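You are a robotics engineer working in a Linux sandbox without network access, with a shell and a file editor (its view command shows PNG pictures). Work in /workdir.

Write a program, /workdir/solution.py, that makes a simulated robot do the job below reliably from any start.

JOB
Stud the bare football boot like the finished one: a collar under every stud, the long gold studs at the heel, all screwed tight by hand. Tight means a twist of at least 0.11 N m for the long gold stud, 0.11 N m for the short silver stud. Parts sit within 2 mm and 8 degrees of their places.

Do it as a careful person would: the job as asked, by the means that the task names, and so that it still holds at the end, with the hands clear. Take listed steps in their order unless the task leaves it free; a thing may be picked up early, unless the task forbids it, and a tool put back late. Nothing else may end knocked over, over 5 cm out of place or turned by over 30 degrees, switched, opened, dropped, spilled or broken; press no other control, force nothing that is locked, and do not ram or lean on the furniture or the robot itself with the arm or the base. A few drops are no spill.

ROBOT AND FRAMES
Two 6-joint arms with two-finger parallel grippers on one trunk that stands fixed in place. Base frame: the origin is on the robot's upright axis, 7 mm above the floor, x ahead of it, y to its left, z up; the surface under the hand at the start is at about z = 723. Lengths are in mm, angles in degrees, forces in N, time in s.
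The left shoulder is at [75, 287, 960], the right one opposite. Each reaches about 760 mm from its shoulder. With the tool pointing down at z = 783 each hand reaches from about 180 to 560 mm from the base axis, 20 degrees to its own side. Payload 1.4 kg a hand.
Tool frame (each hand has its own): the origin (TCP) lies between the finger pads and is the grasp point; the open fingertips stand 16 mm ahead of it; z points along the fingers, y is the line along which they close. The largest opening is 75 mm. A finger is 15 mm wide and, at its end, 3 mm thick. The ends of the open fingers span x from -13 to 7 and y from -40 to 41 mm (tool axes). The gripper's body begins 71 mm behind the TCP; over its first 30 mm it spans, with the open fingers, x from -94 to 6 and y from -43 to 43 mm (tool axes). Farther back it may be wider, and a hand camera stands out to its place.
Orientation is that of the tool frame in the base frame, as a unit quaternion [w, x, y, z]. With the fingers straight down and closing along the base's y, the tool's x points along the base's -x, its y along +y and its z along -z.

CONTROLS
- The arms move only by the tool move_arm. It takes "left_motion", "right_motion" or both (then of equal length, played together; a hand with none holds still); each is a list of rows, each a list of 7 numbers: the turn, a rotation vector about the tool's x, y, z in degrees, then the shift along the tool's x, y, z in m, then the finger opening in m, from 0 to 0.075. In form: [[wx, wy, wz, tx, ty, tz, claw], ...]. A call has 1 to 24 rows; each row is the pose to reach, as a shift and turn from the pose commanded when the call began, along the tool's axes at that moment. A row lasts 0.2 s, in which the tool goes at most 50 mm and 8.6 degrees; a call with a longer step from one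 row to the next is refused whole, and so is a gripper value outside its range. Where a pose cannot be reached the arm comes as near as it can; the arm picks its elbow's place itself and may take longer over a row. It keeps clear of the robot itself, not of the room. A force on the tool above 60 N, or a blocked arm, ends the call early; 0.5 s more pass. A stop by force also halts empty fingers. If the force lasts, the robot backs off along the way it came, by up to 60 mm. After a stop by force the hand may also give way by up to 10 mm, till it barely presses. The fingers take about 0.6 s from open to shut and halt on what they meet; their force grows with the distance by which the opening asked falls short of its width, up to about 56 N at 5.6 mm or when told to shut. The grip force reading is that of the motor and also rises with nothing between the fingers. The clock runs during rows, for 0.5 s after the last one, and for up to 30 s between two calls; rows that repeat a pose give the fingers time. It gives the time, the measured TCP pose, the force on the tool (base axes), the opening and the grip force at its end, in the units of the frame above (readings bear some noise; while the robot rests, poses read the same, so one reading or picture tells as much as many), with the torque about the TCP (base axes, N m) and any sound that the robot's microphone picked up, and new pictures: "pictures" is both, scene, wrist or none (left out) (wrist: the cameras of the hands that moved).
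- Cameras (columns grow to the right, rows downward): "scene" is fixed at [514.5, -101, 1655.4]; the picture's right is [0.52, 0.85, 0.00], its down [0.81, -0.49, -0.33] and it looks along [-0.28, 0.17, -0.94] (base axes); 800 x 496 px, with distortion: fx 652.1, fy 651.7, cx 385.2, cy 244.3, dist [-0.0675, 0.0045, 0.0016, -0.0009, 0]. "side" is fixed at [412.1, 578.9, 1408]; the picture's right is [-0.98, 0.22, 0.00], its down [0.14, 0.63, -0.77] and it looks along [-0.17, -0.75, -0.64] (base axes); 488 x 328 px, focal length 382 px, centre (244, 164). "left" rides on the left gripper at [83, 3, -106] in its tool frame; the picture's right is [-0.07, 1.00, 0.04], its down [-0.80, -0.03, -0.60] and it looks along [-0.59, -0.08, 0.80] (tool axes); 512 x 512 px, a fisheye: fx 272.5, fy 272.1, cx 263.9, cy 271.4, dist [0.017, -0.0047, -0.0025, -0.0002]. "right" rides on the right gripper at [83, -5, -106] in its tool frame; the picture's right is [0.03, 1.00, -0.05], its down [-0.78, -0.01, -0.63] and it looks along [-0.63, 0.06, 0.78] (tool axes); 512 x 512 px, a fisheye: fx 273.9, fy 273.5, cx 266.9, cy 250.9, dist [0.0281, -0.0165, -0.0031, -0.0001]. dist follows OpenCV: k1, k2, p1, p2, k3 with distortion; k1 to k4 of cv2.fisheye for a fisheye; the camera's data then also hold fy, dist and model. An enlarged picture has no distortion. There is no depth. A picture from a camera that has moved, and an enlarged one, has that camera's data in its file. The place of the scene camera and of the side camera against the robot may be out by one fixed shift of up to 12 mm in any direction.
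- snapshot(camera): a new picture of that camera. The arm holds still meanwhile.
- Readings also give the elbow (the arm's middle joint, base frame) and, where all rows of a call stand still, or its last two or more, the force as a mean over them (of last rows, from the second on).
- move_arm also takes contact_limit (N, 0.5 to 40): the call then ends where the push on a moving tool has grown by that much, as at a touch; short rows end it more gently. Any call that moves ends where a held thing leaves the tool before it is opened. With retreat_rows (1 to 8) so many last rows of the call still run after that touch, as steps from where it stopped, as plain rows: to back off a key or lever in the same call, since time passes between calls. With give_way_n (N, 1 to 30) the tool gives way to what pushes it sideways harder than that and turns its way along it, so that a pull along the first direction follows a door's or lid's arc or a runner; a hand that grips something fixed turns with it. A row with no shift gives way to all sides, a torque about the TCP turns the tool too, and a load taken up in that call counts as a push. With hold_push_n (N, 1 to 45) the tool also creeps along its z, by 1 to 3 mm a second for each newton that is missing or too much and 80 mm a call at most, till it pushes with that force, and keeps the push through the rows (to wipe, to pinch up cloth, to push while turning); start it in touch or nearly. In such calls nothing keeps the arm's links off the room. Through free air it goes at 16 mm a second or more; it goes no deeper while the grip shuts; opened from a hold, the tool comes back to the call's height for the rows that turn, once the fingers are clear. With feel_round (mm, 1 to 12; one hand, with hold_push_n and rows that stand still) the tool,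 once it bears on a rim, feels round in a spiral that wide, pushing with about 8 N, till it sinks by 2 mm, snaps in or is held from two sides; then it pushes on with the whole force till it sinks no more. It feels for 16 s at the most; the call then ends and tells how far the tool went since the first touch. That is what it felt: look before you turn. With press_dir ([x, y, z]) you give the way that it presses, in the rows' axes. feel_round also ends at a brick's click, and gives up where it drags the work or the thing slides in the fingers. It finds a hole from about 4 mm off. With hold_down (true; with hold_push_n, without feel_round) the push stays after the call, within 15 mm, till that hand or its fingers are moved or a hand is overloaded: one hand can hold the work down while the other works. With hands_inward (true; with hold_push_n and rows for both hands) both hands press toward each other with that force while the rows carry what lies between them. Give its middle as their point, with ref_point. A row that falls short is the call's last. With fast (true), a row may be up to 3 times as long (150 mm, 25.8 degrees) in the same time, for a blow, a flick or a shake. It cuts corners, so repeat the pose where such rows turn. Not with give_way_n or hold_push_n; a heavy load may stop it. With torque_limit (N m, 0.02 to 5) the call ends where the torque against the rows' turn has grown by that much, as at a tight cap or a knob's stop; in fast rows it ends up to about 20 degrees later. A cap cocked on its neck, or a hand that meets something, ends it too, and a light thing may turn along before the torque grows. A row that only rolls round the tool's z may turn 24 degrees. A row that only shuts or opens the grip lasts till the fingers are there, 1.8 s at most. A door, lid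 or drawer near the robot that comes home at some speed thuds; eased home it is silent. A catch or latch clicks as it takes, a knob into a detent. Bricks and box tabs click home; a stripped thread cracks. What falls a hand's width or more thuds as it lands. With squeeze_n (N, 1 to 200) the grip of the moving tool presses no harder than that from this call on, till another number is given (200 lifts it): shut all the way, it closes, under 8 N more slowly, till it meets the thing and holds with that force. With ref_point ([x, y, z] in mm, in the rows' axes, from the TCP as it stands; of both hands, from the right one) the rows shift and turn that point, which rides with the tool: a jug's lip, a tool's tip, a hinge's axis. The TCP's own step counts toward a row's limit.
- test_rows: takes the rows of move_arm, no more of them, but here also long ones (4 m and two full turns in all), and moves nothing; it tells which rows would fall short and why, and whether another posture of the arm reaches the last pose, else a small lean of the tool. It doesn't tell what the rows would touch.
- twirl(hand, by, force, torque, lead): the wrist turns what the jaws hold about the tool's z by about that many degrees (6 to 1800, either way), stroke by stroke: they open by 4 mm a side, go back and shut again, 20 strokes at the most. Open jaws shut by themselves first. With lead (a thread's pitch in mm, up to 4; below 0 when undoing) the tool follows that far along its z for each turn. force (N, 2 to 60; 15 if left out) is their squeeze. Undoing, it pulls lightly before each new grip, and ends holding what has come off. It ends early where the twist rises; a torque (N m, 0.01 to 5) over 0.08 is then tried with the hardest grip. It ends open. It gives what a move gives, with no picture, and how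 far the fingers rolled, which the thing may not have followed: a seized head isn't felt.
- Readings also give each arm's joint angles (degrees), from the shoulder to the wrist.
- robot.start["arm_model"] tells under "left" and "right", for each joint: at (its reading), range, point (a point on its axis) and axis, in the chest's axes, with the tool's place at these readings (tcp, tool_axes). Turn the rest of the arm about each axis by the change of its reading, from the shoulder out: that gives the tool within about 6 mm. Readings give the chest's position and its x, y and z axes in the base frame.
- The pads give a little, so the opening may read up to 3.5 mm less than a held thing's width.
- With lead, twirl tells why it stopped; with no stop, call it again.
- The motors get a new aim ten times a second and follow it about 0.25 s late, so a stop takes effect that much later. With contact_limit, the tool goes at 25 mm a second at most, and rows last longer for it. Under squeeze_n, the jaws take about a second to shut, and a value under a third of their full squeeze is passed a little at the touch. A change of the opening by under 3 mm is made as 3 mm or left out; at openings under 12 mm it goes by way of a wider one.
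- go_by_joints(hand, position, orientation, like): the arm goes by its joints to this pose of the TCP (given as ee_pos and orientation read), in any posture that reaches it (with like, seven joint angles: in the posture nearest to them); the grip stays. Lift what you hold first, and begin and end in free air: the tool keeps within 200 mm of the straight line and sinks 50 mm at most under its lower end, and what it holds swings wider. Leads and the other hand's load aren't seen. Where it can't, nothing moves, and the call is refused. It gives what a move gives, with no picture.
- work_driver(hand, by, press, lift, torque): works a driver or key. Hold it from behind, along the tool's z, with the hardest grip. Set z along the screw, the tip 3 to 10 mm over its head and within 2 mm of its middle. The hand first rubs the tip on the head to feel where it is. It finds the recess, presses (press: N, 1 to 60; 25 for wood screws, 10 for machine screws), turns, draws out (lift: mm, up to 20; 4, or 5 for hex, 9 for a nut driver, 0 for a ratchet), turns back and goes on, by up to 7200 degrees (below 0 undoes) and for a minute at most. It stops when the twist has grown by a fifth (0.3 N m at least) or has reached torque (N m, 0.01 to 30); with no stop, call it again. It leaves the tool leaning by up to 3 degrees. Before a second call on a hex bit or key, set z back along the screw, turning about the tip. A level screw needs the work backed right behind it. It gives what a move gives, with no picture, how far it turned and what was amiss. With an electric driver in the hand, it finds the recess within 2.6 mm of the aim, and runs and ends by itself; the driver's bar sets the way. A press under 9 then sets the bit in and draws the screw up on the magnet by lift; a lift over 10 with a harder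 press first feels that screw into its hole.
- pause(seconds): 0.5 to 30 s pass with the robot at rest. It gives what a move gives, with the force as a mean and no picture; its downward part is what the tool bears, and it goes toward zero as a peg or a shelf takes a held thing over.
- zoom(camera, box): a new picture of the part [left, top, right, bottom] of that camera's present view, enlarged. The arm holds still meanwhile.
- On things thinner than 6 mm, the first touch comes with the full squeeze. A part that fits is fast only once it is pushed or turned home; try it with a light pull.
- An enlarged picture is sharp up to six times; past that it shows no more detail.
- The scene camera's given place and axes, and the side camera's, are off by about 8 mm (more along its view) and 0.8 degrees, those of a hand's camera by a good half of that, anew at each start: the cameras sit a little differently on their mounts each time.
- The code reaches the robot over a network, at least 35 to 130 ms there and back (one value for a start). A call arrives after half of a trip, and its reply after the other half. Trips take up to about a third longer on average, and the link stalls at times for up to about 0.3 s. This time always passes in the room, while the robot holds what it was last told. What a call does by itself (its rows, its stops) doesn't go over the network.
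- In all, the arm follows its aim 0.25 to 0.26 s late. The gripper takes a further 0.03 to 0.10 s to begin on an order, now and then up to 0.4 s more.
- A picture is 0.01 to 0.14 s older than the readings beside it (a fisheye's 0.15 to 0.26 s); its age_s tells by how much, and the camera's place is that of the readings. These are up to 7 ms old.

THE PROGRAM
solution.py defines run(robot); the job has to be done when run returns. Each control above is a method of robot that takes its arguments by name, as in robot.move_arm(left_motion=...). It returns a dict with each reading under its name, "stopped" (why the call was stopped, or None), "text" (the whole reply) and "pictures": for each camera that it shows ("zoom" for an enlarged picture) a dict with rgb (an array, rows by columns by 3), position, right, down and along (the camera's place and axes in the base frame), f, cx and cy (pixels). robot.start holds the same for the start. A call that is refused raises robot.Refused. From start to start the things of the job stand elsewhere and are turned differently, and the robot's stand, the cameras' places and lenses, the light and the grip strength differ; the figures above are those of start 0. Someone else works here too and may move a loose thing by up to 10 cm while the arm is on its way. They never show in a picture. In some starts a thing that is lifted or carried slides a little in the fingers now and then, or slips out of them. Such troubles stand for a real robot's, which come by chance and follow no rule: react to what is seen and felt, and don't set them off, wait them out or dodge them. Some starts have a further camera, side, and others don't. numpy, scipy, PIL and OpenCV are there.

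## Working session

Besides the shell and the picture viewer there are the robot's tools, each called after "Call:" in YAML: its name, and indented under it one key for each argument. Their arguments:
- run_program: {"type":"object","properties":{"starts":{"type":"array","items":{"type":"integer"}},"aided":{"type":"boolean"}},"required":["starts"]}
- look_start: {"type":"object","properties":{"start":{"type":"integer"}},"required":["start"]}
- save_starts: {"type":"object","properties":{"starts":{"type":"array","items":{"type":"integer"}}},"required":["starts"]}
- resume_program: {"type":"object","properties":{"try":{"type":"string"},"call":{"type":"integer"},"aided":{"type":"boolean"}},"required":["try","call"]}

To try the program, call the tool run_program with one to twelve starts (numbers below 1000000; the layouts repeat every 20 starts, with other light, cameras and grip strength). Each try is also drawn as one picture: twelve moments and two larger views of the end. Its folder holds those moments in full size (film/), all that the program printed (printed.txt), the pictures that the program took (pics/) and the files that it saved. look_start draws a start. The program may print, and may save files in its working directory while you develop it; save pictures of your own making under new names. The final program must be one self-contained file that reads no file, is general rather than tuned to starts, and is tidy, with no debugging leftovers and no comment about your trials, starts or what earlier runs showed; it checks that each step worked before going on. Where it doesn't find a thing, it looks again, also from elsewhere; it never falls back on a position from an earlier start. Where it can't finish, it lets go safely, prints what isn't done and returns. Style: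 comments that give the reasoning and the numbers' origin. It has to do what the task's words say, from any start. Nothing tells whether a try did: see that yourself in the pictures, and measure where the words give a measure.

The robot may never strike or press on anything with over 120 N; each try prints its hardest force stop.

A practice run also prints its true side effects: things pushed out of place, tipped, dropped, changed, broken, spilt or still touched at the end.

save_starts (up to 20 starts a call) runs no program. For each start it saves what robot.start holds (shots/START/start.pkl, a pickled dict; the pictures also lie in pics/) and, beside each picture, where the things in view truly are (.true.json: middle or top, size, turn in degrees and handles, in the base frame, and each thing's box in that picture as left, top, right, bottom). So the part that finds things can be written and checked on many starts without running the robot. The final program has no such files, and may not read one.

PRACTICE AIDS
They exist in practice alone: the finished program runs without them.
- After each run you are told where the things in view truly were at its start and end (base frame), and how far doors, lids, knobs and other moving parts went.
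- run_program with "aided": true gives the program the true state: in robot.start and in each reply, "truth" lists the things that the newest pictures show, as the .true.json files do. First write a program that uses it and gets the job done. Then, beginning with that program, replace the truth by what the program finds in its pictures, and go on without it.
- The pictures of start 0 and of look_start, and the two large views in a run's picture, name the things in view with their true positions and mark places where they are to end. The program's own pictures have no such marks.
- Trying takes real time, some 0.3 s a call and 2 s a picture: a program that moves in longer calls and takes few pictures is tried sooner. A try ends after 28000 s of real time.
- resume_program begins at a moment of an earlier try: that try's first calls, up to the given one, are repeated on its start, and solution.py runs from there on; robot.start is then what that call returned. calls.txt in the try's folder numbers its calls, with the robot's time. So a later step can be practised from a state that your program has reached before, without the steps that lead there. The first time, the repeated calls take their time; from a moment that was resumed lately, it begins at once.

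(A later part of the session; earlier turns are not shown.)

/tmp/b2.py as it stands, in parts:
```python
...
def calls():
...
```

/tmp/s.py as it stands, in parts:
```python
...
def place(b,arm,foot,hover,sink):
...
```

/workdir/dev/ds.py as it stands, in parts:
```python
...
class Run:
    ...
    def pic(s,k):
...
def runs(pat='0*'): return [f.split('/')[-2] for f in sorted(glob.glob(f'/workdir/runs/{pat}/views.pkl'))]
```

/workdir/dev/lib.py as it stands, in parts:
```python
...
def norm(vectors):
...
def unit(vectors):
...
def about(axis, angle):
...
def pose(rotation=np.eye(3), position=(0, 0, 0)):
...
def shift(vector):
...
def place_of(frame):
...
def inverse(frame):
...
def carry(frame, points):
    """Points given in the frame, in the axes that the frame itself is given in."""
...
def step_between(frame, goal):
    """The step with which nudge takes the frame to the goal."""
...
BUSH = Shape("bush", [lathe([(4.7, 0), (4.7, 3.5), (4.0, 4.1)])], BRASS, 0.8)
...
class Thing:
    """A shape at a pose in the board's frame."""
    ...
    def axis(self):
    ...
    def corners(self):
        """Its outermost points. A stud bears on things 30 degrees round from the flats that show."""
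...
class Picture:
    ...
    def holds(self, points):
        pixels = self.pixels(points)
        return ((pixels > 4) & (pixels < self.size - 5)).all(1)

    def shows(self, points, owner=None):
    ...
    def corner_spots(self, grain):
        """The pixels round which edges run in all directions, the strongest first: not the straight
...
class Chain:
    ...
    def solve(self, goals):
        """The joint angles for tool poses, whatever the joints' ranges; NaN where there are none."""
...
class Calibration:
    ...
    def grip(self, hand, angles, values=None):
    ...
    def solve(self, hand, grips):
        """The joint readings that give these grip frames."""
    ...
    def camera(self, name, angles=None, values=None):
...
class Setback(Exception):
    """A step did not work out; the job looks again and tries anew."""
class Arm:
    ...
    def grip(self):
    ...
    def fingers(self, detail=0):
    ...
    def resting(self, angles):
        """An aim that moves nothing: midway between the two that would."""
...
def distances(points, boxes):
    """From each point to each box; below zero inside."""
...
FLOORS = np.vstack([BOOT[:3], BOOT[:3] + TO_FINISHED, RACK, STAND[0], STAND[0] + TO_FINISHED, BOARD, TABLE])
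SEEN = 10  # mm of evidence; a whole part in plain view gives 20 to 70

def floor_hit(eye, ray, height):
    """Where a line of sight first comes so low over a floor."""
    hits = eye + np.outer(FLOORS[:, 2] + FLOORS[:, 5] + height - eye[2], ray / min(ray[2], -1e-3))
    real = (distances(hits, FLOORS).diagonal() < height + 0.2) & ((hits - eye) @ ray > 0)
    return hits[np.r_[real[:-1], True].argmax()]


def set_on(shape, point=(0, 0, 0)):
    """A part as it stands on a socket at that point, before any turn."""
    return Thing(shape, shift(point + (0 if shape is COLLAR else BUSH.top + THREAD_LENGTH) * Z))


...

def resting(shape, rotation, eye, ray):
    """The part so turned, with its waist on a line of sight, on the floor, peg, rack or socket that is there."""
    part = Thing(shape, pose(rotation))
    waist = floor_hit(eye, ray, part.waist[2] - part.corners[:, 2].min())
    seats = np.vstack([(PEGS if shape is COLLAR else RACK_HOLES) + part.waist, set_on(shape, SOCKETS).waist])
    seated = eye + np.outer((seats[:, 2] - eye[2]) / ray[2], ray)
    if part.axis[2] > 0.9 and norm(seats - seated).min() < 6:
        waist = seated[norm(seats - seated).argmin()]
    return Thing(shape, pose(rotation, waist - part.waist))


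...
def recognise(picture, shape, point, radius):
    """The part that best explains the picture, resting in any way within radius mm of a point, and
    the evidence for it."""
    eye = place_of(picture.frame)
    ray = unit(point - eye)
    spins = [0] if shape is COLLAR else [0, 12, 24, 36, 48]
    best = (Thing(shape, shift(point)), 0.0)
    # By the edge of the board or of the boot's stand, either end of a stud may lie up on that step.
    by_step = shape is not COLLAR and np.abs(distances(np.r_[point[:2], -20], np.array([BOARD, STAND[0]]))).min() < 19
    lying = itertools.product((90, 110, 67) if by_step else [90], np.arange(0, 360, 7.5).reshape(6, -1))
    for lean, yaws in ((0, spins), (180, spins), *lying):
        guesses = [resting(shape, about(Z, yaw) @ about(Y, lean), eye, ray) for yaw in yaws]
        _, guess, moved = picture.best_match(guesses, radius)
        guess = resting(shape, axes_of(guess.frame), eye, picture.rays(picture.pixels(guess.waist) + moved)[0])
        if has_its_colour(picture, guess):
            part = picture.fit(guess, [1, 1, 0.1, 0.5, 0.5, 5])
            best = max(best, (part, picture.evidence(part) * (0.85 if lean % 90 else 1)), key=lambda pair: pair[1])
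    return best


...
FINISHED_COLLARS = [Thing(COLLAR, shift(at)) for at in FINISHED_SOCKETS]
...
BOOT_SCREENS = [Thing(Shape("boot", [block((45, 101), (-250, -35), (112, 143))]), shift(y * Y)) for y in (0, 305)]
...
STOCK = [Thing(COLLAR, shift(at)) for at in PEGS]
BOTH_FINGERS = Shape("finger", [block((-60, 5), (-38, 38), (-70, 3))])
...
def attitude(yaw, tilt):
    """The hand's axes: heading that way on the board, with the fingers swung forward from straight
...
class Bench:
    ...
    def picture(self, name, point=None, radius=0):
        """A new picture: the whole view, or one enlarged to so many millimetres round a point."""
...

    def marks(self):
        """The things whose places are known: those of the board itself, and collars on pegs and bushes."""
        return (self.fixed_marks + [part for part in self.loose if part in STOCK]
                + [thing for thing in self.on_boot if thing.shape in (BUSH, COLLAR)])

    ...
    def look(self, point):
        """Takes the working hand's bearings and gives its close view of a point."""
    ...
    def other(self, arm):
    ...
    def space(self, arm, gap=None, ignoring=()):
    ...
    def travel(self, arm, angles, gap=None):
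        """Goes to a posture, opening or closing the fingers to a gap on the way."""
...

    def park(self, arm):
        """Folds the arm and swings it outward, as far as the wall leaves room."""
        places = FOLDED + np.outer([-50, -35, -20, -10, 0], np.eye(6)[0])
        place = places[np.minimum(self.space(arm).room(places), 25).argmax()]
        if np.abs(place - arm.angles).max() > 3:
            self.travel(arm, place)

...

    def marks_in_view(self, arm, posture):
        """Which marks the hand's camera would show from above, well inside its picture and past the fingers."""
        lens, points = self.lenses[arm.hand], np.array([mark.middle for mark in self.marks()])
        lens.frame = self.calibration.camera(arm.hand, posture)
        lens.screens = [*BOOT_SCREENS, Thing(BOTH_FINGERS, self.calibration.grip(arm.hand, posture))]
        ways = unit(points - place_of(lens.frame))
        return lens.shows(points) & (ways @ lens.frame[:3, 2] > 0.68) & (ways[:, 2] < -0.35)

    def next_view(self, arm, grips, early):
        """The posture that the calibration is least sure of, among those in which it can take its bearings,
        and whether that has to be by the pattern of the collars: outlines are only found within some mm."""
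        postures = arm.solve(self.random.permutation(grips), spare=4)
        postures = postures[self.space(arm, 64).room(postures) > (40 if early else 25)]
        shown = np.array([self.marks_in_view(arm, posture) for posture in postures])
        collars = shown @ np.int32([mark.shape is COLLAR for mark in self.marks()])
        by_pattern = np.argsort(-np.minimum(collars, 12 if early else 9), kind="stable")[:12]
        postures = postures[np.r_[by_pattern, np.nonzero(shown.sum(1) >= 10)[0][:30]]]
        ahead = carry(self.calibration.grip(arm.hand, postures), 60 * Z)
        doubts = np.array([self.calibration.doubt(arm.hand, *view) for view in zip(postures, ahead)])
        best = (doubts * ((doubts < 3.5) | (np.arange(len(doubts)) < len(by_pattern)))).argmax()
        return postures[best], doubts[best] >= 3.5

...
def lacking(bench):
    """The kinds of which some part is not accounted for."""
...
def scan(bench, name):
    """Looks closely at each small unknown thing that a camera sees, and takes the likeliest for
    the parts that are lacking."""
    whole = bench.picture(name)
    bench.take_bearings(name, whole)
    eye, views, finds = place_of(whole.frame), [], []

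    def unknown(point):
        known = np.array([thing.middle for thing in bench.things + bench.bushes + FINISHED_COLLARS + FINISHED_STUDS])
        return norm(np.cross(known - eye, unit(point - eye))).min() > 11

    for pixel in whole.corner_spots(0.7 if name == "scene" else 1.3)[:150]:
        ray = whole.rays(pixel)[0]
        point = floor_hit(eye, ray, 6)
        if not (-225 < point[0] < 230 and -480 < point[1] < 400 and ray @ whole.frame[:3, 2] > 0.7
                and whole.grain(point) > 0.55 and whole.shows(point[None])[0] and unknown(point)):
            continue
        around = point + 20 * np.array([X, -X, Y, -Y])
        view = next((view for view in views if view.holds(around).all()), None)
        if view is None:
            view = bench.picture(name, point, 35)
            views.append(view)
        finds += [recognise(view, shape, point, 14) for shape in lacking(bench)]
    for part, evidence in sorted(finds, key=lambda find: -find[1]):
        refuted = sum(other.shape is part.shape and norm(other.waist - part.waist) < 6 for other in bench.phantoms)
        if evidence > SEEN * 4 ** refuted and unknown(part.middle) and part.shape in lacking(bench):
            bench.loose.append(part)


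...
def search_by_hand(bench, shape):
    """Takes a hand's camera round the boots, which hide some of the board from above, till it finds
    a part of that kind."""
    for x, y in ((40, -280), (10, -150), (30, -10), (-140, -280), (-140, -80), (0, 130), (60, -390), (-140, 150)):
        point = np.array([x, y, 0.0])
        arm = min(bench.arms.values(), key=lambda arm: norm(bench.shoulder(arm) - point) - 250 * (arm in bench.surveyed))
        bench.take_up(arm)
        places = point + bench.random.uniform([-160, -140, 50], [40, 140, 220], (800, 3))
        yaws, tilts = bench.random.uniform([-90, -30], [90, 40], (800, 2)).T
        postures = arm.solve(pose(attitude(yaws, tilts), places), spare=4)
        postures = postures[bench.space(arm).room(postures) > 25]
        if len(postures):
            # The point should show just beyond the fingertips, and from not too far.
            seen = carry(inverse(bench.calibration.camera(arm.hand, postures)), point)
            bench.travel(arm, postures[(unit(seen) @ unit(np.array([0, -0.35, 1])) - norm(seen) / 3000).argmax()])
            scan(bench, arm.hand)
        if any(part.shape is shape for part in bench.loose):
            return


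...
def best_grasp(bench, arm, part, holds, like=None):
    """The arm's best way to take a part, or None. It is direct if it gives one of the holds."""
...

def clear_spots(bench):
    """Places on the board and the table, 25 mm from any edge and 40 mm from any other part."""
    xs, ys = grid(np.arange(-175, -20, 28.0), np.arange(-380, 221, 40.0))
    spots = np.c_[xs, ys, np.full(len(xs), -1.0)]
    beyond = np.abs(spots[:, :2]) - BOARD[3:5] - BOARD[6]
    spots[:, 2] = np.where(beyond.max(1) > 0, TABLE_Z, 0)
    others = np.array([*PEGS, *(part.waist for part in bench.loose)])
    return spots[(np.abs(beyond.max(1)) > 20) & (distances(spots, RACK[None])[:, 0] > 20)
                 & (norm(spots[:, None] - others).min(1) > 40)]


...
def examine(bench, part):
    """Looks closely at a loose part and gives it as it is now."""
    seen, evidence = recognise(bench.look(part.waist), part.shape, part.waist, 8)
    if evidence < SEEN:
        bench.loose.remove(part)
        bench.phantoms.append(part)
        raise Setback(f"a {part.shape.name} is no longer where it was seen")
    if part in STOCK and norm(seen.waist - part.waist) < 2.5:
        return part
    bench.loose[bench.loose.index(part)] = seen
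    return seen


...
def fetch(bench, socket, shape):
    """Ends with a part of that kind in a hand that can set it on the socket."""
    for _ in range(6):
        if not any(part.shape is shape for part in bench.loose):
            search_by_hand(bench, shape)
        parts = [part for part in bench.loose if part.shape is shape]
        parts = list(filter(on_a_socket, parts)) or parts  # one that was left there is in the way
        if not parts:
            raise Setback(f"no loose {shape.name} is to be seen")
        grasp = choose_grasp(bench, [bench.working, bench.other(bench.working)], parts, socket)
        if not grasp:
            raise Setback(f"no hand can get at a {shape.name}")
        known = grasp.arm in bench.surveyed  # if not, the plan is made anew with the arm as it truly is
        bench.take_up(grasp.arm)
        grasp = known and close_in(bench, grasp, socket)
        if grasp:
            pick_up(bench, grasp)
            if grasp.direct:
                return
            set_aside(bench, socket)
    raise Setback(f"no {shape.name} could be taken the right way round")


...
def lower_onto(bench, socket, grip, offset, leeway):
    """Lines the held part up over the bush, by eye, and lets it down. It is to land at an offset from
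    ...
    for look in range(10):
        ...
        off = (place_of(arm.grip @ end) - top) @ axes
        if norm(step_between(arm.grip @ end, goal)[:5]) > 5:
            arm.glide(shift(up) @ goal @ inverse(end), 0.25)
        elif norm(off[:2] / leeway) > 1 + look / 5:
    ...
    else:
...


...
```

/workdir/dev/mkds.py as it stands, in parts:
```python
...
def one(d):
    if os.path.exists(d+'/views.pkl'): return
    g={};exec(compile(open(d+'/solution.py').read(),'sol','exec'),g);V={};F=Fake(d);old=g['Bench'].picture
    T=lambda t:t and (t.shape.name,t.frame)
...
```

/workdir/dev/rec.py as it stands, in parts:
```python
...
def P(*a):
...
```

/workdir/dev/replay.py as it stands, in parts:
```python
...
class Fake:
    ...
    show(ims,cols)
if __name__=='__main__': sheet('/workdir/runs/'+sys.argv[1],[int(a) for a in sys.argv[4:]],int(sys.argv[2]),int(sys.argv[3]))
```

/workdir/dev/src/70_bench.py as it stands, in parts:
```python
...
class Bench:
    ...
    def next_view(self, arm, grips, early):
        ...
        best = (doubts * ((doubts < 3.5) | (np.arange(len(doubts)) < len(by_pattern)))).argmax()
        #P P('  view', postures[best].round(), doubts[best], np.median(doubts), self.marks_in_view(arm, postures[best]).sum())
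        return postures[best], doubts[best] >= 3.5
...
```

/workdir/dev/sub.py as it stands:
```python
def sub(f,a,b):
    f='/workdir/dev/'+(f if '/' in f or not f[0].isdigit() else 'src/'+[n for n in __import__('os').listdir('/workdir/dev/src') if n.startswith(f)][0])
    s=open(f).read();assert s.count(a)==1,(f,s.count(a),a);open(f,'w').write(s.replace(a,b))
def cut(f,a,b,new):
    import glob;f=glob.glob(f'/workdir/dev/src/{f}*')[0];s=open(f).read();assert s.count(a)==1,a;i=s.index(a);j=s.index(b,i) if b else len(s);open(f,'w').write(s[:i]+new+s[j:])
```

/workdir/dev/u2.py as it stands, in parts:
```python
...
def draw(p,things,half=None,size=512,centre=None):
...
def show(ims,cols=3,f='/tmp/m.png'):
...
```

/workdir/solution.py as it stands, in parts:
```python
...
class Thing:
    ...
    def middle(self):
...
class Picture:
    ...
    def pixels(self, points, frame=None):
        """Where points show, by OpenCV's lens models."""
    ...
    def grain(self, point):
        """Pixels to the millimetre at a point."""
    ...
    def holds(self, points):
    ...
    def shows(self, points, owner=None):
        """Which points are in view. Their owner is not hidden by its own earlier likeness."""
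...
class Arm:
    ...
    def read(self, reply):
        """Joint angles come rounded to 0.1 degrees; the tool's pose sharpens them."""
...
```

```bash
cd /workdir && dev/tr 024_start52 150 262 'view|settle|glide|sink' | head -90; cat /tmp/mkds.log | tail -2
```

```text
[151] look 6 missing -4 [.52 1.69 .17] boot [1.33 2.2 -.21]
[152] held [47.9 8.92 40.72] [-. -. -. -.23 .01] gap 16.49
[152] off [.49 2.27 5.]
[155] look 7 missing -4 [.5 .35 -.1] boot [.54 1.31 -.37]
[156] held [50.6 -3.57 42.71] [-.05 .02 .03 -.08 -.1] gap 16.49
[156] off [1.02 3.25 5.03]
[162] look 6 missing -2 [-.14 -.29 -.08] boot [.87 -.28 .07]
[163] held [50.9 7.35 43.27] [-.01 . -. -.07 -.03] gap 16.49
[163] off [.28 -.12 4.64]
[164] down [-1.02 -.09 -.75]
[164] slid [-1.02 -.1 -.74] 4.57
[165] slid [.26 -.36 -3.13] 2.18
[168] look 7 missing -2 [.21 .04 .18] boot [.8 -.45 -.]
[169] fitted collar 39.75 [.04 .23 -.4] [.31 .11] free [.43 .21 -.5]
[169] STEP 1 collar time 55.20
[169] grasp left collar [-51.35 67.5 10.] cost 6.07 gap 33 yaw -20.00 tilt 38.00 True
[172] look 7 missing -4 [.74 2.35 .33] boot [.45 -.5 -.14]
[173] examine collar 69.85 [.15 -.15 -.39] [. . 1.] [.01 -.01 1.]
[175] look 7 missing -4 [-.66 -1.11 -.41] boot [.47 -.3 -.16]
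[179] look 6 missing -2 [.14 1.22 -.28] boot [.37 -.15 -.16]
[187] closed 15.99 20.70 [-.24 .56 -.03 -.27 .22 .63]
[188] bring 1 collar hold 37.89 run 7 corner [-.81 . 4.86]
[190] look 5 missing 0 [-.55 -1.75 -.3] boot [.05 .37 -.06]
[191] held [46.1 11.56 39.19] [1.6 -.04 -.49 .32 .5] gap 15.99
[191] off [.75 -4.7 34.27]
[193] look 4 missing 1 [2.09 1.93 .3] boot [-1.16 -1. -.34]
[194] held [42.55 11.39 7.22] [-.1 .04 .05 -.04 -.05] gap 15.99
[194] off [.22 4.92 3.75]
[196] look 0 missing 3 [. . .] boot [-1.11 -1.33 -.22]
[196] look 5 missing 1 [-.89 -1.37 .05] boot [1.46 2.62 .21]
[197] held [48.6 12.66 41.18] [-.05 .01 .02 .04 -.02] gap 15.99
[197] off [.64 -6.21 4.1]
[199] look 3 missing 1 [1.38 1.3 .12] boot [.32 1.14 -.57]
[200] held [45.6 13.52 -5.82] [.14 -.04 -.05 .15 .04] gap 15.99
[200] off [-1.79 2.36 .46]
[202] look 5 missing 2 [-.58 -1.42 .4] boot [1.39 2.21 -.18]
[202] look 4 missing 2 [-.28 -1.43 .49] boot [2.04 1.85 .18]
[203] held [46.75 12.24 39.74] [.12 -.02 -.02 .07 .02] gap 15.99
[203] off [2.65 -3.2 10.16]
[205] look 3 missing 1 [1.66 1.2 -.07] boot [1.94 .31 -.31]
[206] held [12. 7.86 10.33] [-.38 -.06 -.01 -.75 .04] gap 15.99
[206] off [-2.07 5.75 4.28]
[208] look 4 missing 2 [2.03 .55 .08] boot [18.92 -5.19 3.27]
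[208] look 4 missing 2 [2.13 .7 .11] boot [19.1 -5.16 3.25]
[209] held [50.45 12.71 42.88] [.22 .1 .06 -.1 -.13] gap 15.99
[209] off [3.18 .59 8.42]
[211] look 5 missing 2 [-.09 -.34 -.15] boot [18.73 -5.78 3.25]
[211] look 5 missing 2 [-.18 -.49 -.19] boot [18.58 -5.86 3.27]
[212] held [50.6 11.26 43.01] [.06 -.01 -.01 .05 -.02] gap 15.99
[212] off [-.08 -.29 4.96]
[213] down [.27 -.21 -3.31]
[213] slid [.27 -.21 -3.3] 2.24
[216] look 4 missing 2 [.04 .05 .05] boot [18.6 -6.04 3.27]
[216] look 4 missing 2 [.14 .13 .09] boot [18.89 -6.23 3.26]
[217] fitted collar 49.55 [-.06 -.03 -.33] [-.99 -.07] free [-1.9 -.07 -.06]
[217] STEP 2 collar time 55.20
[217] grasp left collar [-51.35 14.3 10.] cost 10.06 gap 33 yaw -20.00 tilt 42.00 True
[220] look 4 missing 0 [-8.53 14.27 .13] boot [.54 -.21 .12]
[221] examine collar 62.10 [-.18 .08 -.48] [. . 1.] [.01 -.01 1.]
[223] look 7 missing -4 [-.76 -1.6 -.08] boot [-.2 -.42 -.31]
[226] look 5 missing -2 [-.3 -.62 .] boot [-.2 -.21 -.35]
[233] closed 15.99 20.20 [-.48 -.86 .39 .36 -.17 .16]
[234] bring 2 collar hold 42.04 run 6 corner [-.49 . 5.34]
[237] look 4 missing 2 [-1.62 -2.39 -.22] boot [-.67 .48 -.32]
[237] look 4 missing 2 [-1.69 -2.48 -.26] boot [-.73 .5 -.33]
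[238] held [42.95 19.17 36.51] [.9 -.02 -.48 -.37 .49] gap 15.99
[238] off [1.26 -1.65 36.69]
[240] look 3 missing 2 [1.95 1.76 .49] boot [-1.11 -1.81 -.05]
[240] look 4 missing 2 [2.11 1.77 .44] boot [-2.03 -2.15 -.48]
[241] held [33.45 7.18 12.15] [.2 -. -. -.2 -.12] gap 15.99
[241] off [.29 4.3 2.46]
[243] look 2 missing 2 [-3.1 -3.83 -.15] boot [-1.73 -1.69 -.29]
[243] look 4 missing 2 [-3.37 -3.97 -.18] boot [-1.55 -1.42 -.33]
[244] held [34.3 8.03 29.16] [-.03 . -. . .04] gap 15.99
[244] off [-2.4 -6.26 2.39]
[246] look 2 missing 2 [5.31 .97 .36] boot [1.26 -3.42 -.12]
[246] look 4 missing 2 [5.78 1.22 .41] boot [.78 -4.27 -.13]
[247] held [35.95 15.34 30.56] [.03 -.03 -.02 -.09 .09] gap 15.99
[247] off [1.62 4. 9.19]
[249] look 3 missing 2 [2.41 -3.91 -.26] boot [5.47 -5.34 .49]
[249] look 4 missing 2 [1.65 -4.2 -.35] boot [5.65 -4.86 .2]
[250] held [36.1 15.85 30.68] [.03 .01 .01 .06 -.06] gap 15.99
[250] off [-.64 -6.77 7.67]
[252] look 0 missing 4 [. . .] boot [5.56 -4.88 .25]
[252] look 4 missing 2 [1.56 1.02 .15] boot [3.4 -7.94 -.1]
[253] held [36.3 15.6 30.85] [.14 -.03 -.03 .03 .01] gap 15.99
[253] off [1.88 4.07 7.24]
[255] look 1 missing 2 [6.48 2.25 -.18] boot [7.49 -4.3 2.31]
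[255] look 4 missing 2 [5.84 1.82 -.08] boot [9.84 -2.5 2.29]
[256] held [36.8 15.43 31.71] [-.08 .02 .02 -.01 .01] gap 15.99
runs/024_start52 546 1313 1314
runs/024_start54 658 2425 2426
```

```bash
cd /workdir && cat > /tmp/a.py <<'E'
from ds import *
R=Run('024_start52')
ims=[]
for k in (190,196,199,205,208,243):
    p=R.pic(k); v=p.v
    if k==190: print(v.keys())
    marks=FINISHED_COLLARS+[Thing(BUSH,f) for f in v['bushes']] if 'bushes' in v else FINISHED_COLLARS+[Thing(BUSH,shift(s)) for s in v['sockets']]
    im=draw(p,marks+list(p.fitted.values()),size=600); cv2.putText(im,str(k),(4,16),0,.5,(0,255,255),1); ims.append(im)
show(ims,3)
E
timeout 200 dev/py /tmp/a.py
```

```text
dict_keys(['name', 'point', 'before', 'loose', 'fitted', 'held', 'arms', 'values', 'working', 'frame'])Traceback (most recent call last):
  File "/tmp/a.py", line 7, in <module>
    marks=FINISHED_COLLARS+[Thing(BUSH,f) for f in v['bushes']] if 'bushes' in v else FINISHED_COLLARS+[Thing(BUSH,shift(s)) for s in v['sockets']]
                                                                                                                                      ~^^^^^^^^^^^
KeyError: 'sockets'
```

View /tmp/m.png

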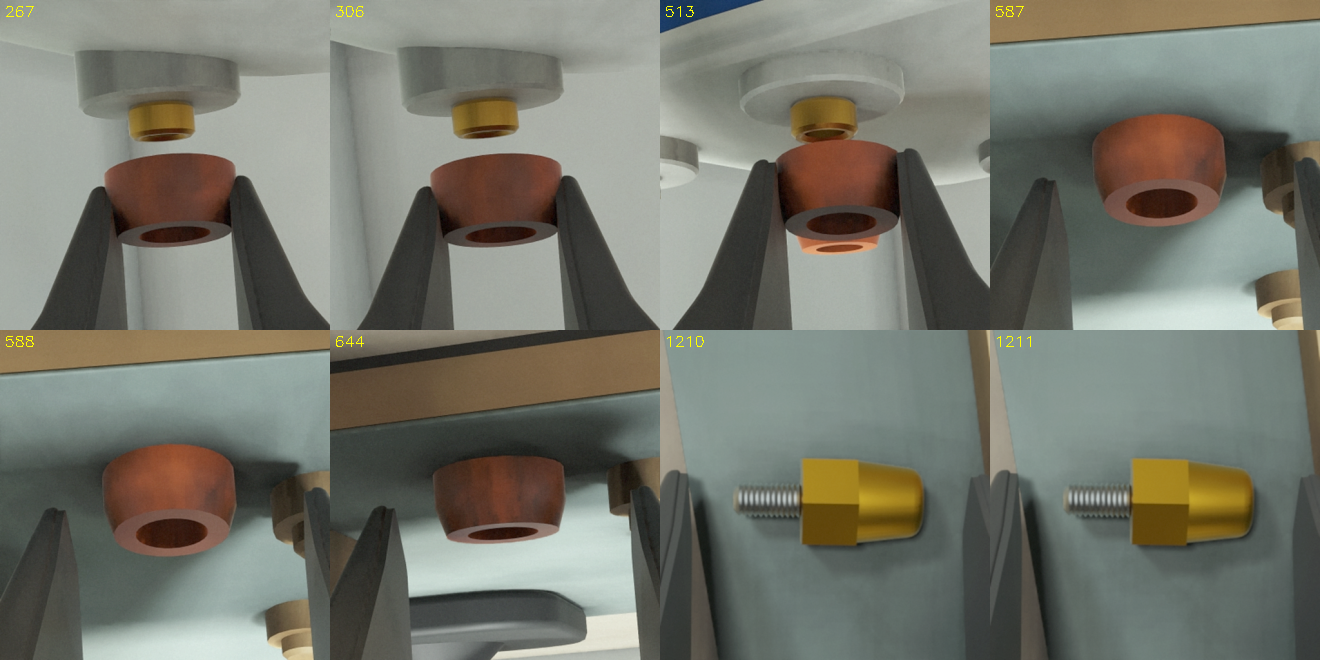

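```bash
cd /workdir && cat dev/mkds.py; cat > dev/marks.py <<'E'
# dev/py dev/marks.py RUN size cols calls...   green: seen, red: expected, blue: other
from replay import *
d='/workdir/runs/'+sys.argv[1];size,cols=int(sys.argv[2]),int(sys.argv[3]);ks=[int(a) for a in sys.argv[4:]]
g={};exec(compile(open(d+'/solution.py').read(),'sol','exec'),g);F=Fake(d,max(ks)+1);B=g['Bench'];tb=B.take_bearings;ims={}
def hook(s,name,p):
    seen=tb(s,name,p)
    if F.k in ks:
        k=size/p.size.max();im=np.zeros((size,size,3),np.uint8);r=cv2.resize(np.uint8(255*(np.clip(p.rgb,0,255)/255)**.75)[:,:,::-1],None,fx=k,fy=k,interpolation=cv2.INTER_CUBIC);im[:r.shape[0],:r.shape[1]]=r[:size,:size]
        for m in s.marks():
            if not p.holds(m.middle[None])[0]: continue
            el=g['unit'](p.frame[:3,3]-m.middle)[2];plain=el>.1 and m.shape.name!='hole' and p.shows(m.corners,m).mean()>.8
            cv2.circle(im,tuple(np.int32((p.pixels(m.middle)+.5)*k)),int(m.shape.radius*p.grain(m.middle)*k*1.3),(0,200,0) if m in seen else (0,0,255) if plain else (255,100,0),1,cv2.LINE_AA)
        cv2.putText(im,str(F.k),(4,16),0,.5,(0,255,255),1);ims[F.k]=im
    return seen
B.take_bearings=hook
try: g['run'](F)
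except End: pass
show([ims[k] for k in ks if k in ims],cols)
E
timeout 400 dev/py dev/marks.py 024_start52 600 3 190 196 205 208 237 243 | tail -3
```

```text
# replays runs and stores, per picture, the camera frame and the bench state -> views.pkl
from replay import *
from multiprocessing import Pool
def one(d):
    if os.path.exists(d+'/views.pkl'): return
    g={};exec(compile(open(d+'/solution.py').read(),'sol','exec'),g);V={};F=Fake(d);old=g['Bench'].picture
    T=lambda t:t and (t.shape.name,t.frame)
    def picture(b,name,point=None,radius=0):
        p=old(b,name,point,radius)
        if V: l=V[max(V)];l['frame']=l.pop('p').frame
        V[F.k]=dict(p=p,name=name,point=point,before=p.frame,loose=[T(t) for t in b.loose],fitted={(int(k[0]),k[1].name):t.frame for k,t in b.fitted.items()},held=T(b.carried) if b.held else None,
                    arms={h:(a.grip,a.gap,a.angles) for h,a in b.arms.items()},values=b.calibration.values.copy(),working=b.working and b.working.hand)
        return p
    g['Bench'].picture=picture;g['print']=lambda *a:None
    try: g['run'](F)
    except Exception as e: print(d,repr(e)[:80])
    l=V[max(V)];l['frame']=l.pop('p').frame
    pickle.dump(V,open(d+'/views.pkl','wb'));print(d,len(V),F.k,len(F.log),flush=True)
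if __name__=='__main__': Pool(2).map(one,sys.argv[1:],1)
```

```bash
cd /workdir; ls -la --time-style=full-iso /tmp/m.png dev/marks.py
```

```text
-rw-r--r-- 1 agent agent 2147821 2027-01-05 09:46:09.198128738 +0000 /tmp/m.png
-rw-r--r-- 1 agent agent    1209 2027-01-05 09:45:22.654127037 +0000 dev/marks.py
```

View /tmp/m.png

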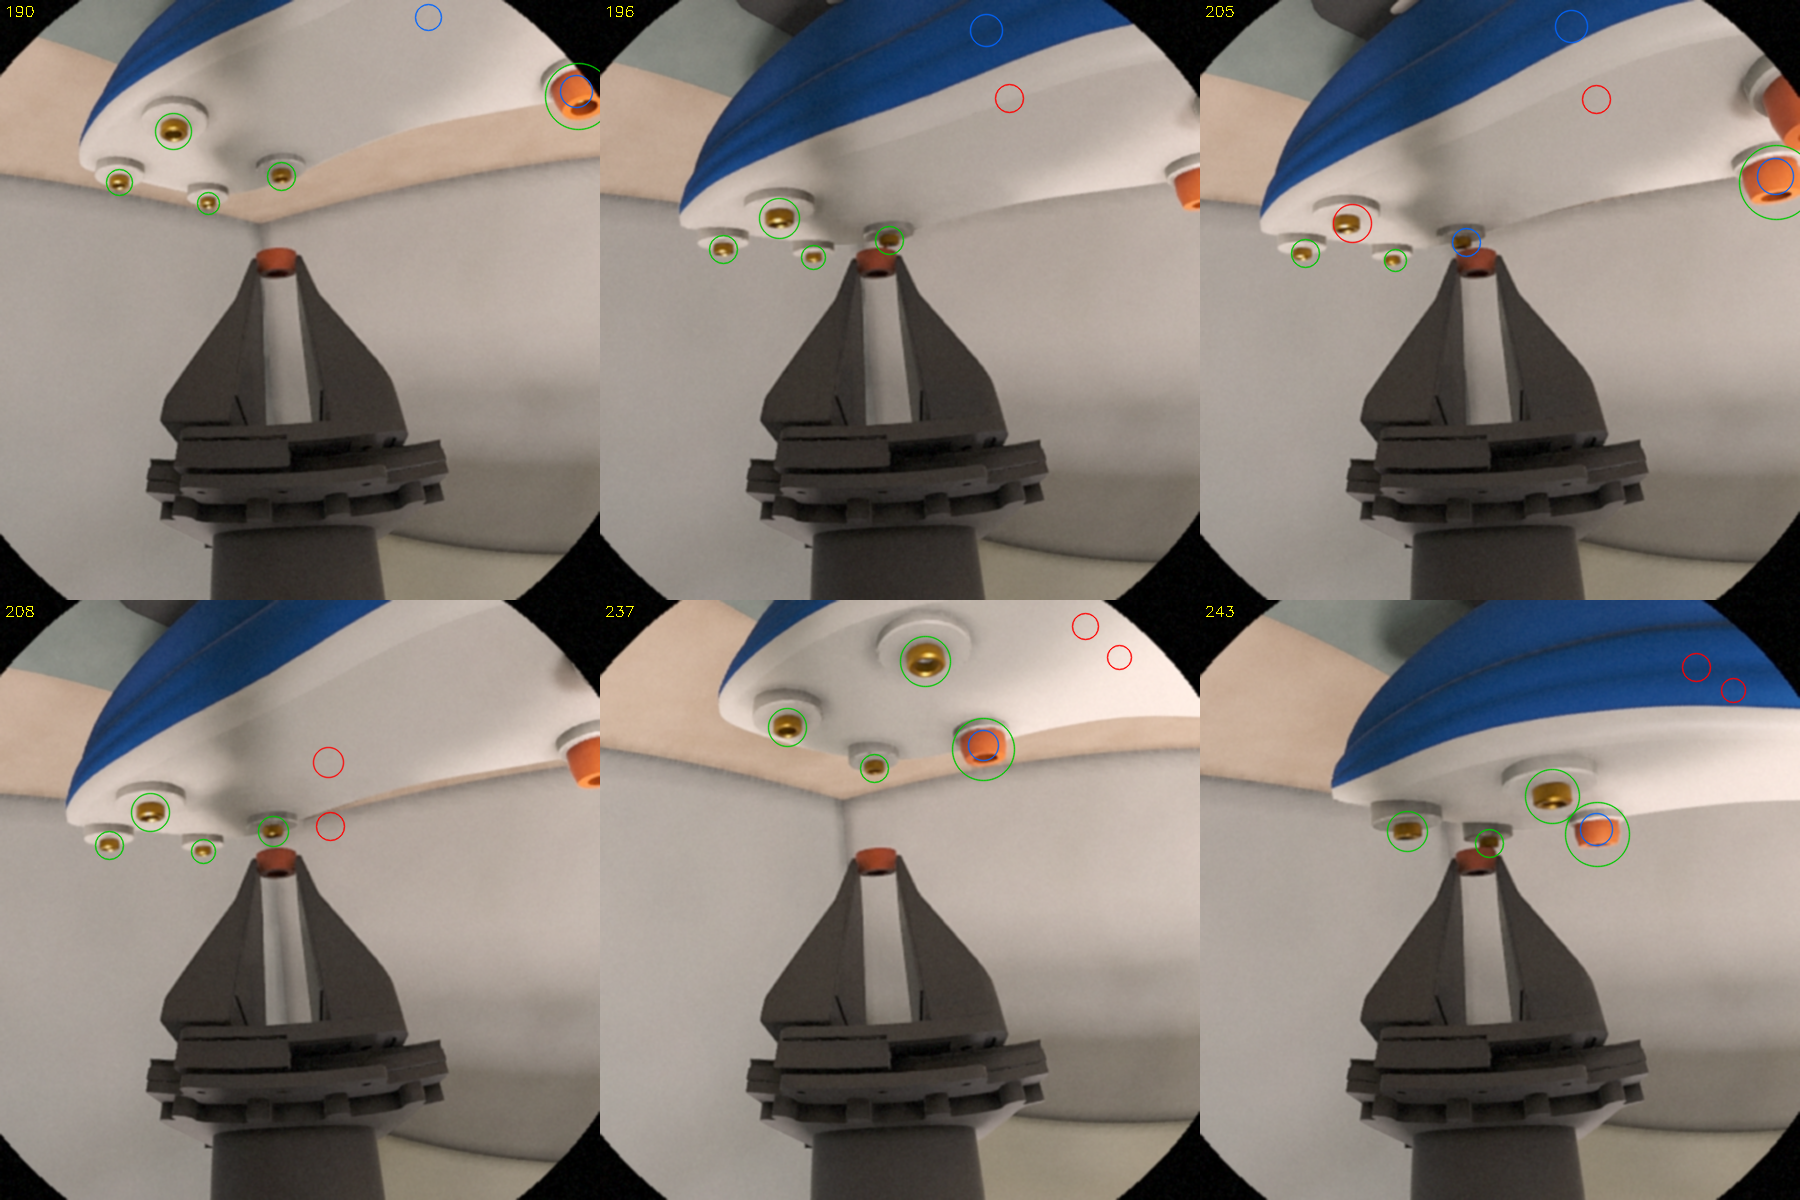

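```bash
cd /workdir && cat > /tmp/a.py <<'E'
from ds import *
R=Run('024_start52')
for k in (196,208,243):
    p=R.pic(k); pts=np.array([t.middle for t in STOCK+FINISHED_COLLARS])
    h=p.holds(pts); print(k, np.nonzero(h)[0], np.degrees(np.arccos(unit(pts-p.frame[:3,3])@p.frame[:3,2]))[h])
import collections
for n in runs('024*'):
    L=Run(n).calls('look'); c=collections.Counter(k for k,w in L); print(n,len(c),'second passes',[k for k in c if c[k]>1][:30])
E
timeout 200 dev/py /tmp/a.py
```

```text
196 [1 2] [131.2  133.03]
208 [0 1 2 5] [132.22 135.78 137.35 128.77]
243 [0 1 2] [129.98 130.27 129.89]
024_start42 213 second passes []
024_start44 200 second passes []
024_start45 200 second passes []
024_start52 165 second passes [196, 202, 208, 211, 216, 237, 240, 243, 246, 249, 252, 255, 258, 266, 272, 275, 282, 286, 330, 333, 370, 379]
024_start54 283 second passes []
```

```bash
cd /workdir && cat > /tmp/e.py <<'E'
from sub import *
sub('30','''        pixels = self.pixels(points)
        return ((pixels > 4) & (pixels < self.size - 5)).all(1)
''','''        """Which points are within the picture. A fisheye's is black beyond 63 degrees from its axis."""
        pixels, ahead = self.pixels(points), unit(points - place_of(self.frame)) @ self.frame[:3, 2]
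        return ((pixels > 4) & (pixels < self.size - 5)).all(1) & (ahead > np.cos(np.radians(63)))
''')
cut('65','def floor_hit(','def set_on(','''def floor_hits(eye, ray, height):
    """The places where a line of sight passes at that height over a floor."""
    hits = eye + np.outer(FLOORS[:, 2] + FLOORS[:, 5] + height - eye[2], ray / min(ray[2], -1e-3))
    room = distances(hits - (height - 1) * Z, FLOORS)
    real = (room.diagonal() < 2) & (room.min(1) > 0) & ((hits - eye) @ ray > 0)
    return np.unique(hits[real], axis=0) if real.any() else hits[-1:]


''')
sub('65','''def resting(shape, rotation, eye, ray):
    """The part so turned, with its waist on a line of sight, on the floor, peg, rack or socket that is there."""
    part = Thing(shape, pose(rotation))
    waist = floor_hit(eye, ray, part.waist[2] - part.corners[:, 2].min())
''','''def resting(shape, rotation, eye, ray, point):
    """The part so turned, with its waist on a line of sight: on a peg, in the rack or on a socket if
    there is one, and else on the floor that brings it nearest to the point."""
    part = Thing(shape, pose(rotation))
    hits = floor_hits(eye, ray, part.waist[2] - part.corners[:, 2].min())
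    waist = hits[norm(hits - point).argmin()]
''')
sub('65','about(Y, lean), eye, ray) for','about(Y, lean), eye, ray, point) for')
sub('65','picture.pixels(guess.waist) + moved)[0])','picture.pixels(guess.waist) + moved)[0], point)')
sub('75','''    for pixel in whole.corner_spots(0.7 if name == "scene" else 1.3)[:150]:
        ray = whole.rays(pixel)[0]
        point = floor_hit(eye, ray, 6)
''','''    rays = [whole.rays(pixel)[0] for pixel in whole.corner_spots(0.7 if name == "scene" else 1.3)[:150]]
    for ray, point in ((ray, point) for ray in rays for point in floor_hits(eye, ray, 6)):
''')
sub('75','''    for part, evidence in sorted(finds, key=lambda find: -find[1]):
        refuted = sum(other.shape is part.shape and norm(other.waist - part.waist) < 6 for other in bench.phantoms)
        if evidence > SEEN * 4 ** refuted and unknown(part.middle) and part.shape in lacking(bench):
''','''    for part, evidence in sorted(finds, key=lambda find: -credit(*find)):
        if credit(part, evidence) > SEEN and unknown(part.middle) and part.shape in lacking(bench):
''')
sub('75','''    rays = [whole''','''    def credit(part, evidence):
        refuted = sum(other.shape is part.shape and norm(other.waist - part.waist) < 6 for other in bench.phantoms)
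        return evidence / 2 ** refuted

    rays = [whole''')
cut('75','        places = point + bench.random','        if any(part.shape is shape','''        if bench.get_in_sight(point):
            scan(bench, arm.hand)
''')
sub('70','''    def park(self, arm):''','''    def get_in_sight(self, point):
        """Takes the working hand to where a point shows just beyond its fingertips, from near and
        from above. Gives whether there is such a place."""
        arm, places = self.working, point + self.random.uniform([-160, -140, 50], [40, 140, 220], (1500, 3))
        postures = arm.solve(pose(attitude(*self.random.uniform([-90, -30], [90, 40], (1500, 2)).T), places), spare=4)
        postures = postures[self.space(arm).room(postures) > 25]
        eyes = self.calibration.camera(arm.hand, postures)
        seen, steepness = carry(inverse(eyes), point), unit(place_of(eyes) - point)[:, 2]
        merit = unit(seen) @ unit(np.array([0, -0.35, 1])) - norm(seen) / 1000 + steepness / 4
        for posture in postures[np.argsort(-merit)]:
            if self.in_view(arm, posture, point + 12 * np.array([X, -X, Y, -Y])).all():
                self.travel(arm, posture)
                return True
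        return False

    def park(self, arm):''')
cut('70','    def marks_in_view(','    def next_view(','')
sub('70','''    def marks(self):''','''    def in_view(self, arm, posture, points):
        """Which points the hand's camera would show from above, well inside its picture and past the fingers."""
        lens = self.lenses[arm.hand]
        lens.frame = self.calibration.camera(arm.hand, posture)
        lens.screens = [*BOOT_SCREENS, Thing(BOTH_FINGERS, self.calibration.grip(arm.hand, posture))]
        ways = unit(points - place_of(lens.frame))
        return lens.shows(points) & (ways @ lens.frame[:3, 2] > 0.68) & (ways[:, 2] < -0.35)

    def marks(self):''')
sub('70','''        shown = np.array([self.marks_in_view(arm, posture) for posture in postures])
''','''        points = np.array([mark.middle for mark in self.marks()])
        shown = np.array([self.in_view(arm, posture, points) for posture in postures])
''')
sub('70',"self.marks_in_view(arm, postures[best]).sum()","self.in_view(arm, postures[best], points).sum()")
sub('85','''    if evidence < SEEN:
        bench.loose.remove(part)''','''    back = bench.working.angles
    if evidence < 2 * SEEN and bench.get_in_sight(part.waist):  # a finger or the rack may hide it from here
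        again = recognise(bench.look(part.waist), part.shape, part.waist, 12)
        seen, evidence = max((seen, evidence), again, key=lambda find: find[1])
        #P P('  again', again[1], again[0].waist - part.waist, again[0].axis)
        bench.travel(bench.working, back)
    if evidence < SEEN:
        bench.loose.remove(part)''')
sub('85','''        if not grasp:
            raise Setback(f"no hand can get at a {shape.name}")''','''        grasp = grasp or grasp_neighbour(bench, parts)
        if not grasp:
            raise Setback(f"no hand can get at a {shape.name}")''')
sub('80','''def clear_spots(bench):''','''def grasp_neighbour(bench, parts):
    """A way to take the nearest other part out of the way, or None."""
    distance = {other: min(norm(other.waist - part.waist) for part in parts) for other in bench.loose if other not in parts}
    grasps = (best_grasp(bench, arm, other, []) for other in sorted(distance, key=distance.get) if distance[other] < 70
              for arm in (bench.working, bench.other(bench.working)))
    return next(filter(None, grasps), None)


def clear_spots(bench):''')
sub('90','''        if norm(step_between(arm.grip @ end, goal)[:5]) > 5:
''','''        if norm(step_between(arm.grip @ end, goal)[:5] / [11, 11, 11, 5, 5]) > 1:  # a shorter glide would overshoot
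''')
E
dev/py /tmp/e.py && python3 dev/build.py lib && grep -h examine runs/024_*/trace.txt | awk '{for(i=3;i<=NF;i++) if($i ~ /^-?[0-9.]+$/){print int($i/5)*5; break}}' | sort -n | uniq -c | tr '\n' ' '; echo; dev/tr 024_start54 1590 1960 'view|settle|look|held|off|closed|ran|fitted' | head -60
```

```text
      8 0       1 10       4 15       4 20       1 25      10 30       9 35      18 40      20 45      11 50      15 55      23 60      29 65       4 70       1 85 
[1591] grasp left short silver stud [-65.27 182.26 7.28] cost 9.01 gap 29 yaw 79.57 tilt -36.00 True
[1594] examine short silver stud 49.70 [2.66 3.15 -1.34] [.18 .98 -.01] [.16 .99 -.]
[1615] bring 5 short silver stud hold 54.64 run 8 corner [-1.98 . 13.31]
[1656] trouble the left arm cannot reach that far
[1656] SETBACK the left arm cannot reach that far
[1656] STEP 5 short silver stud time 1673.80
[1674] bring 5 short silver stud hold 48.86 run 8 corner [-4.5 .01 15.5]
[1713] trouble the left arm cannot reach that far
[1713] SETBACK the left arm cannot reach that far
[1713] STEP 5 short silver stud time 1673.80
[1728] resting 46.09 -38.00 24 21 left [58, 54, 63]
[1728] aside [-119. 220. 13.84] 60.00
[1736] grasp left short silver stud [-117.24 222.76 7.38] cost 104.55 gap 29 yaw 62.11 tilt 8.00 False
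[1739] examine short silver stud 51.25 [-2.01 1.33 -1.5] [.46 .88 .12] [.5 .86 -.01]
[1739] grasp left short silver stud [-119.25 224.09 5.88] cost 5.08 gap 29 yaw 59.80 tilt -32.00 True
[1742] examine short silver stud 41.85 [-.24 .13 .13] [.5 .86 -.01] [.49 .87 .]
[1759] bring 5 short silver stud hold 58.34 run 9 corner [-1.63 . 13.9]
[1781] down [.27 . -.41]
[1782] turned [-1.89 -.37 -1.7] 12.53
[1783] pull [.42 -.55 1.69 -.2 -.17 -.01] 12.53
[1785] stroke left 7 42.00 -23.02
[1858] STEP 5 short silver stud time 1673.80
[1876] stroke left 7 42.00 -23.10
[1899] SETBACK the fingers did not get down to their place
[1899] STEP 5 short silver stud time 1673.80
[1917] stroke left 7 42.00 -23.11
```

```bash
cd /workdir && dev/tr 024_start54 1615 1660 'view|held' | head -24; echo ...;  dev/tr 024_start54 1840 1900 'view|held' | head -40; grep -n 'left the tool' runs/024_start54/printed.txt | cut -c1-300
```

```text
[1615] bring 5 short silver stud hold 54.64 run 8 corner [-1.98 . 13.31]
[1618] look 4 missing 0 [-.95 -1.05 -.32] boot [-1.37 3.91 .11]
[1619] off [-5.07 -2.69 32.81]
[1621] look 4 missing 0 [1.94 2.02 .58] boot [-1.79 2.49 .25]
[1622] off [1.55 3.99 4.95]
[1636] settle 13 [3.39 -.78 6.1 -.73 -2.78 -.04]
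[1637] look 4 missing 0 [.65 .03 -.71] boot [-2.43 2.68 .15]
[1638] off [-1.04 .27 -.11]
[1640] look 4 missing 0 [.29 -.01 -.06] boot [-2.72 2.83 .05]
[1641] off [-.4 .2 -.2]
[1643] look 4 missing 0 [.32 .26 -.04] boot [-2.94 2.49 .]
[1644] off [-.37 .07 -.18]
[1646] look 4 missing 0 [.18 .13 -.15] boot [-3.29 2.35 -.12]
[1647] off [-.89 .21 -.03]
[1649] look 4 missing 0 [.16 -.1 -.27] boot [-3.59 2.38 -.27]
[1650] off [-.41 .24 -.18]
[1652] look 4 missing 0 [.31 .21 .11] boot [-3.81 2.24 -.35]
[1653] off [.12 .16 -.2]
[1655] look 3 missing 0 [.73 -1.05 1.24] boot [-4.17 2.31 -.62]
[1656] off [-5.98 .61 .63]
[1656] trouble the left arm cannot reach that far
[1656] SETBACK the left arm cannot reach that far
[1656] STEP 5 short silver stud time 1673.80
...
[1848] settle 10 [.57 -.56 .55 .47 1.19 .55]
[1849] closed 11.29 height 10.84 True 2605.90
[1850] ran [-2.13 -1. -.49] 11.29 .06
[1853] look 3 missing -2 [.02 -.81 1.47] boot [-16.97 1.61 -9.02]
[1854] fitted short 46.60 [-.06 -.31 12.59] [.53 .17] free [-.13 -.31 12.6]
[1857] settle 3 [-.15 .18 -.65 .06 -.14 .11]
[1858] STEP 5 short silver stud time 1673.80
[1876] stroke left 7 42.00 -23.10
[1880] look 4 missing -2 [2.51 1.59 -.05] boot [-17.49 .3 -8.52]
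[1882] settle 1 [-.68 .28 -.05 .56 -.65 .63]
[1884] look 4 missing -2 [1.35 .94 .44] boot [-17.57 .44 -8.71]
[1891] settle 6 [.2 -.73 -.16 .8 .07 -.68]
[1899] settle 7 [.99 -.72 2.85 . -.71 .42]
[1899] SETBACK the fingers did not get down to their place
[1899] STEP 5 short silver stud time 1673.80
8:near toe: the left arm did not get to its aim: stopped in row 1 (left hand): the held thing left the tool; the commanded pose is now the measured one
```

```bash
cd /workdir; ls runs/024_start54 | head -20; dev/tr 024_start54 1759 1856 'view|held|off|settle' | cut -c1-110 | head -60; dev/tr 024_start54 1900 2430 | grep -E 'look' | awk 'NR%8==0' | cut -c1-100
```

```text
calls.txt
film
film.png
log.pkl
pics
printed.txt
solution.py
trace.txt
views.pkl
[1759] bring 5 short silver stud hold 58.34 run 9 corner [-1.63 . 13.9]
[1763] look 4 missing 0 [-1.42 -1.55 -.35] boot [-17.54 .75 -8.46]
[1766] look 3 missing 0 [-.28 -.28 -.36] boot [-17.5 .86 -8.43]
[1771] look 3 missing 0 [.03 -.08 .26] boot [-17.44 .86 -8.36]
[1775] look 3 missing 0 [.05 .02 .03] boot [-17.44 .88 -8.33]
[1779] look 3 missing 0 [-.05 .12 -.19] boot [-17.34 .77 -8.3]
[1781] down [.27 . -.41]
[1782] turned [-1.89 -.37 -1.7] 12.53
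[1783] pull [.42 -.55 1.69 -.2 -.17 -.01] 12.53
[1785] stroke left 7 42.00 -23.02
[1788] look 3 missing -2 [-1.1 -.09 .25] boot [-17.61 1.13 -8.42]
[1789] fitted short 47.95 [-.19 -.13 12.87] [.25 -.13] free [-.53 -.14 12.95]
[1791] closed 12.53 height 12.87 True 2519.30
[1792] ran [-1.99 -1.25 -.49] 11.29 .02
[1795] look 3 missing -2 [-.4 -.38 .27] boot [-17.56 1.21 -8.6]
[1796] fitted short 47.25 [-.17 -.23 12.8] [.52 .01] free [-.45 -.23 12.86]
[1798] closed 11.29 height 12.80 True 2529.80
[1799] ran [-1.84 -1.24 -1.23] 11.29 .07
[1802] look 4 missing -2 [-.09 -.47 .33] boot [-17.39 1.35 -8.67]
[1803] fitted short 47.45 [.04 -.35 13.11] [.63 .09] free [.21 -.35 13.07]
[1810] closed 10.88 height 13.11 True 2548.20
[1811] ran [-2.19 -.76 -3.4] 10.88 .00
[1814] look 3 missing -2 [-.9 -.27 .23] boot [-17.49 1.29 -8.75]
[1815] fitted short 51.75 [-.05 -.15 12.53] [.56 .03] free [-.06 -.15 12.53]
[1817] closed 11.29 height 12.53 True 2559.00
[1818] ran [-1.65 -1.54 1.94] 11.29 .01
[1821] look 3 missing -2 [-.7 .56 -.71] boot [-17.36 1.73 -8.86]
[1822] fitted short 51.75 [-.11 -.4 12.43] [.53 -.15] free [-.29 -.39 12.47]
[1827] closed 11.29 height 12.43 True 2574.30
[1828] ran [-2.21 -.3 -4.25] 11.29 .07
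[1831] look 3 missing -2 [-.62 -.27 .22] boot [-17.24 1.48 -8.99]
[1832] fitted short 47.75 [-.02 -.23 12.13] [.48 .1] free [-. -.23 12.13]
[1833] closed 10.88 height 12.13 True 2584.10
[1834] ran [-2.33 -2.18 1.33] 10.88 .04
[1837] look 3 missing -2 [-.97 .16 -1.1] boot [-16.99 1.45 -8.92]
[1838] fitted short 48.35 [-.27 -.1 10.84] [.51 -.1] free [-.8 -.1 10.98]
[1849] closed 11.29 height 10.84 True 2605.90
[1850] ran [-2.13 -1. -.49] 11.29 .06
[1853] look 3 missing -2 [.02 -.81 1.47] boot [-16.97 1.61 -9.02]
[1854] fitted short 46.60 [-.06 -.31 12.59] [.53 .17] free [-.13 -.31 12.6]
[1980] look 3 missing -2 [3.15 2.62 .38] boot [-16.57 .75 -8.77]
[2052] look 3 missing -2 [-.5 -.71 .47] boot [-17. 1.53 -9.36]
[2205] look 3 missing -2 [-.53 -1.13 1.11] boot [-16.62 1.52 -9.19]
[2301] look 3 missing -2 [-.43 -.48 .4] boot [-17.2 2.03 -8.82]
```

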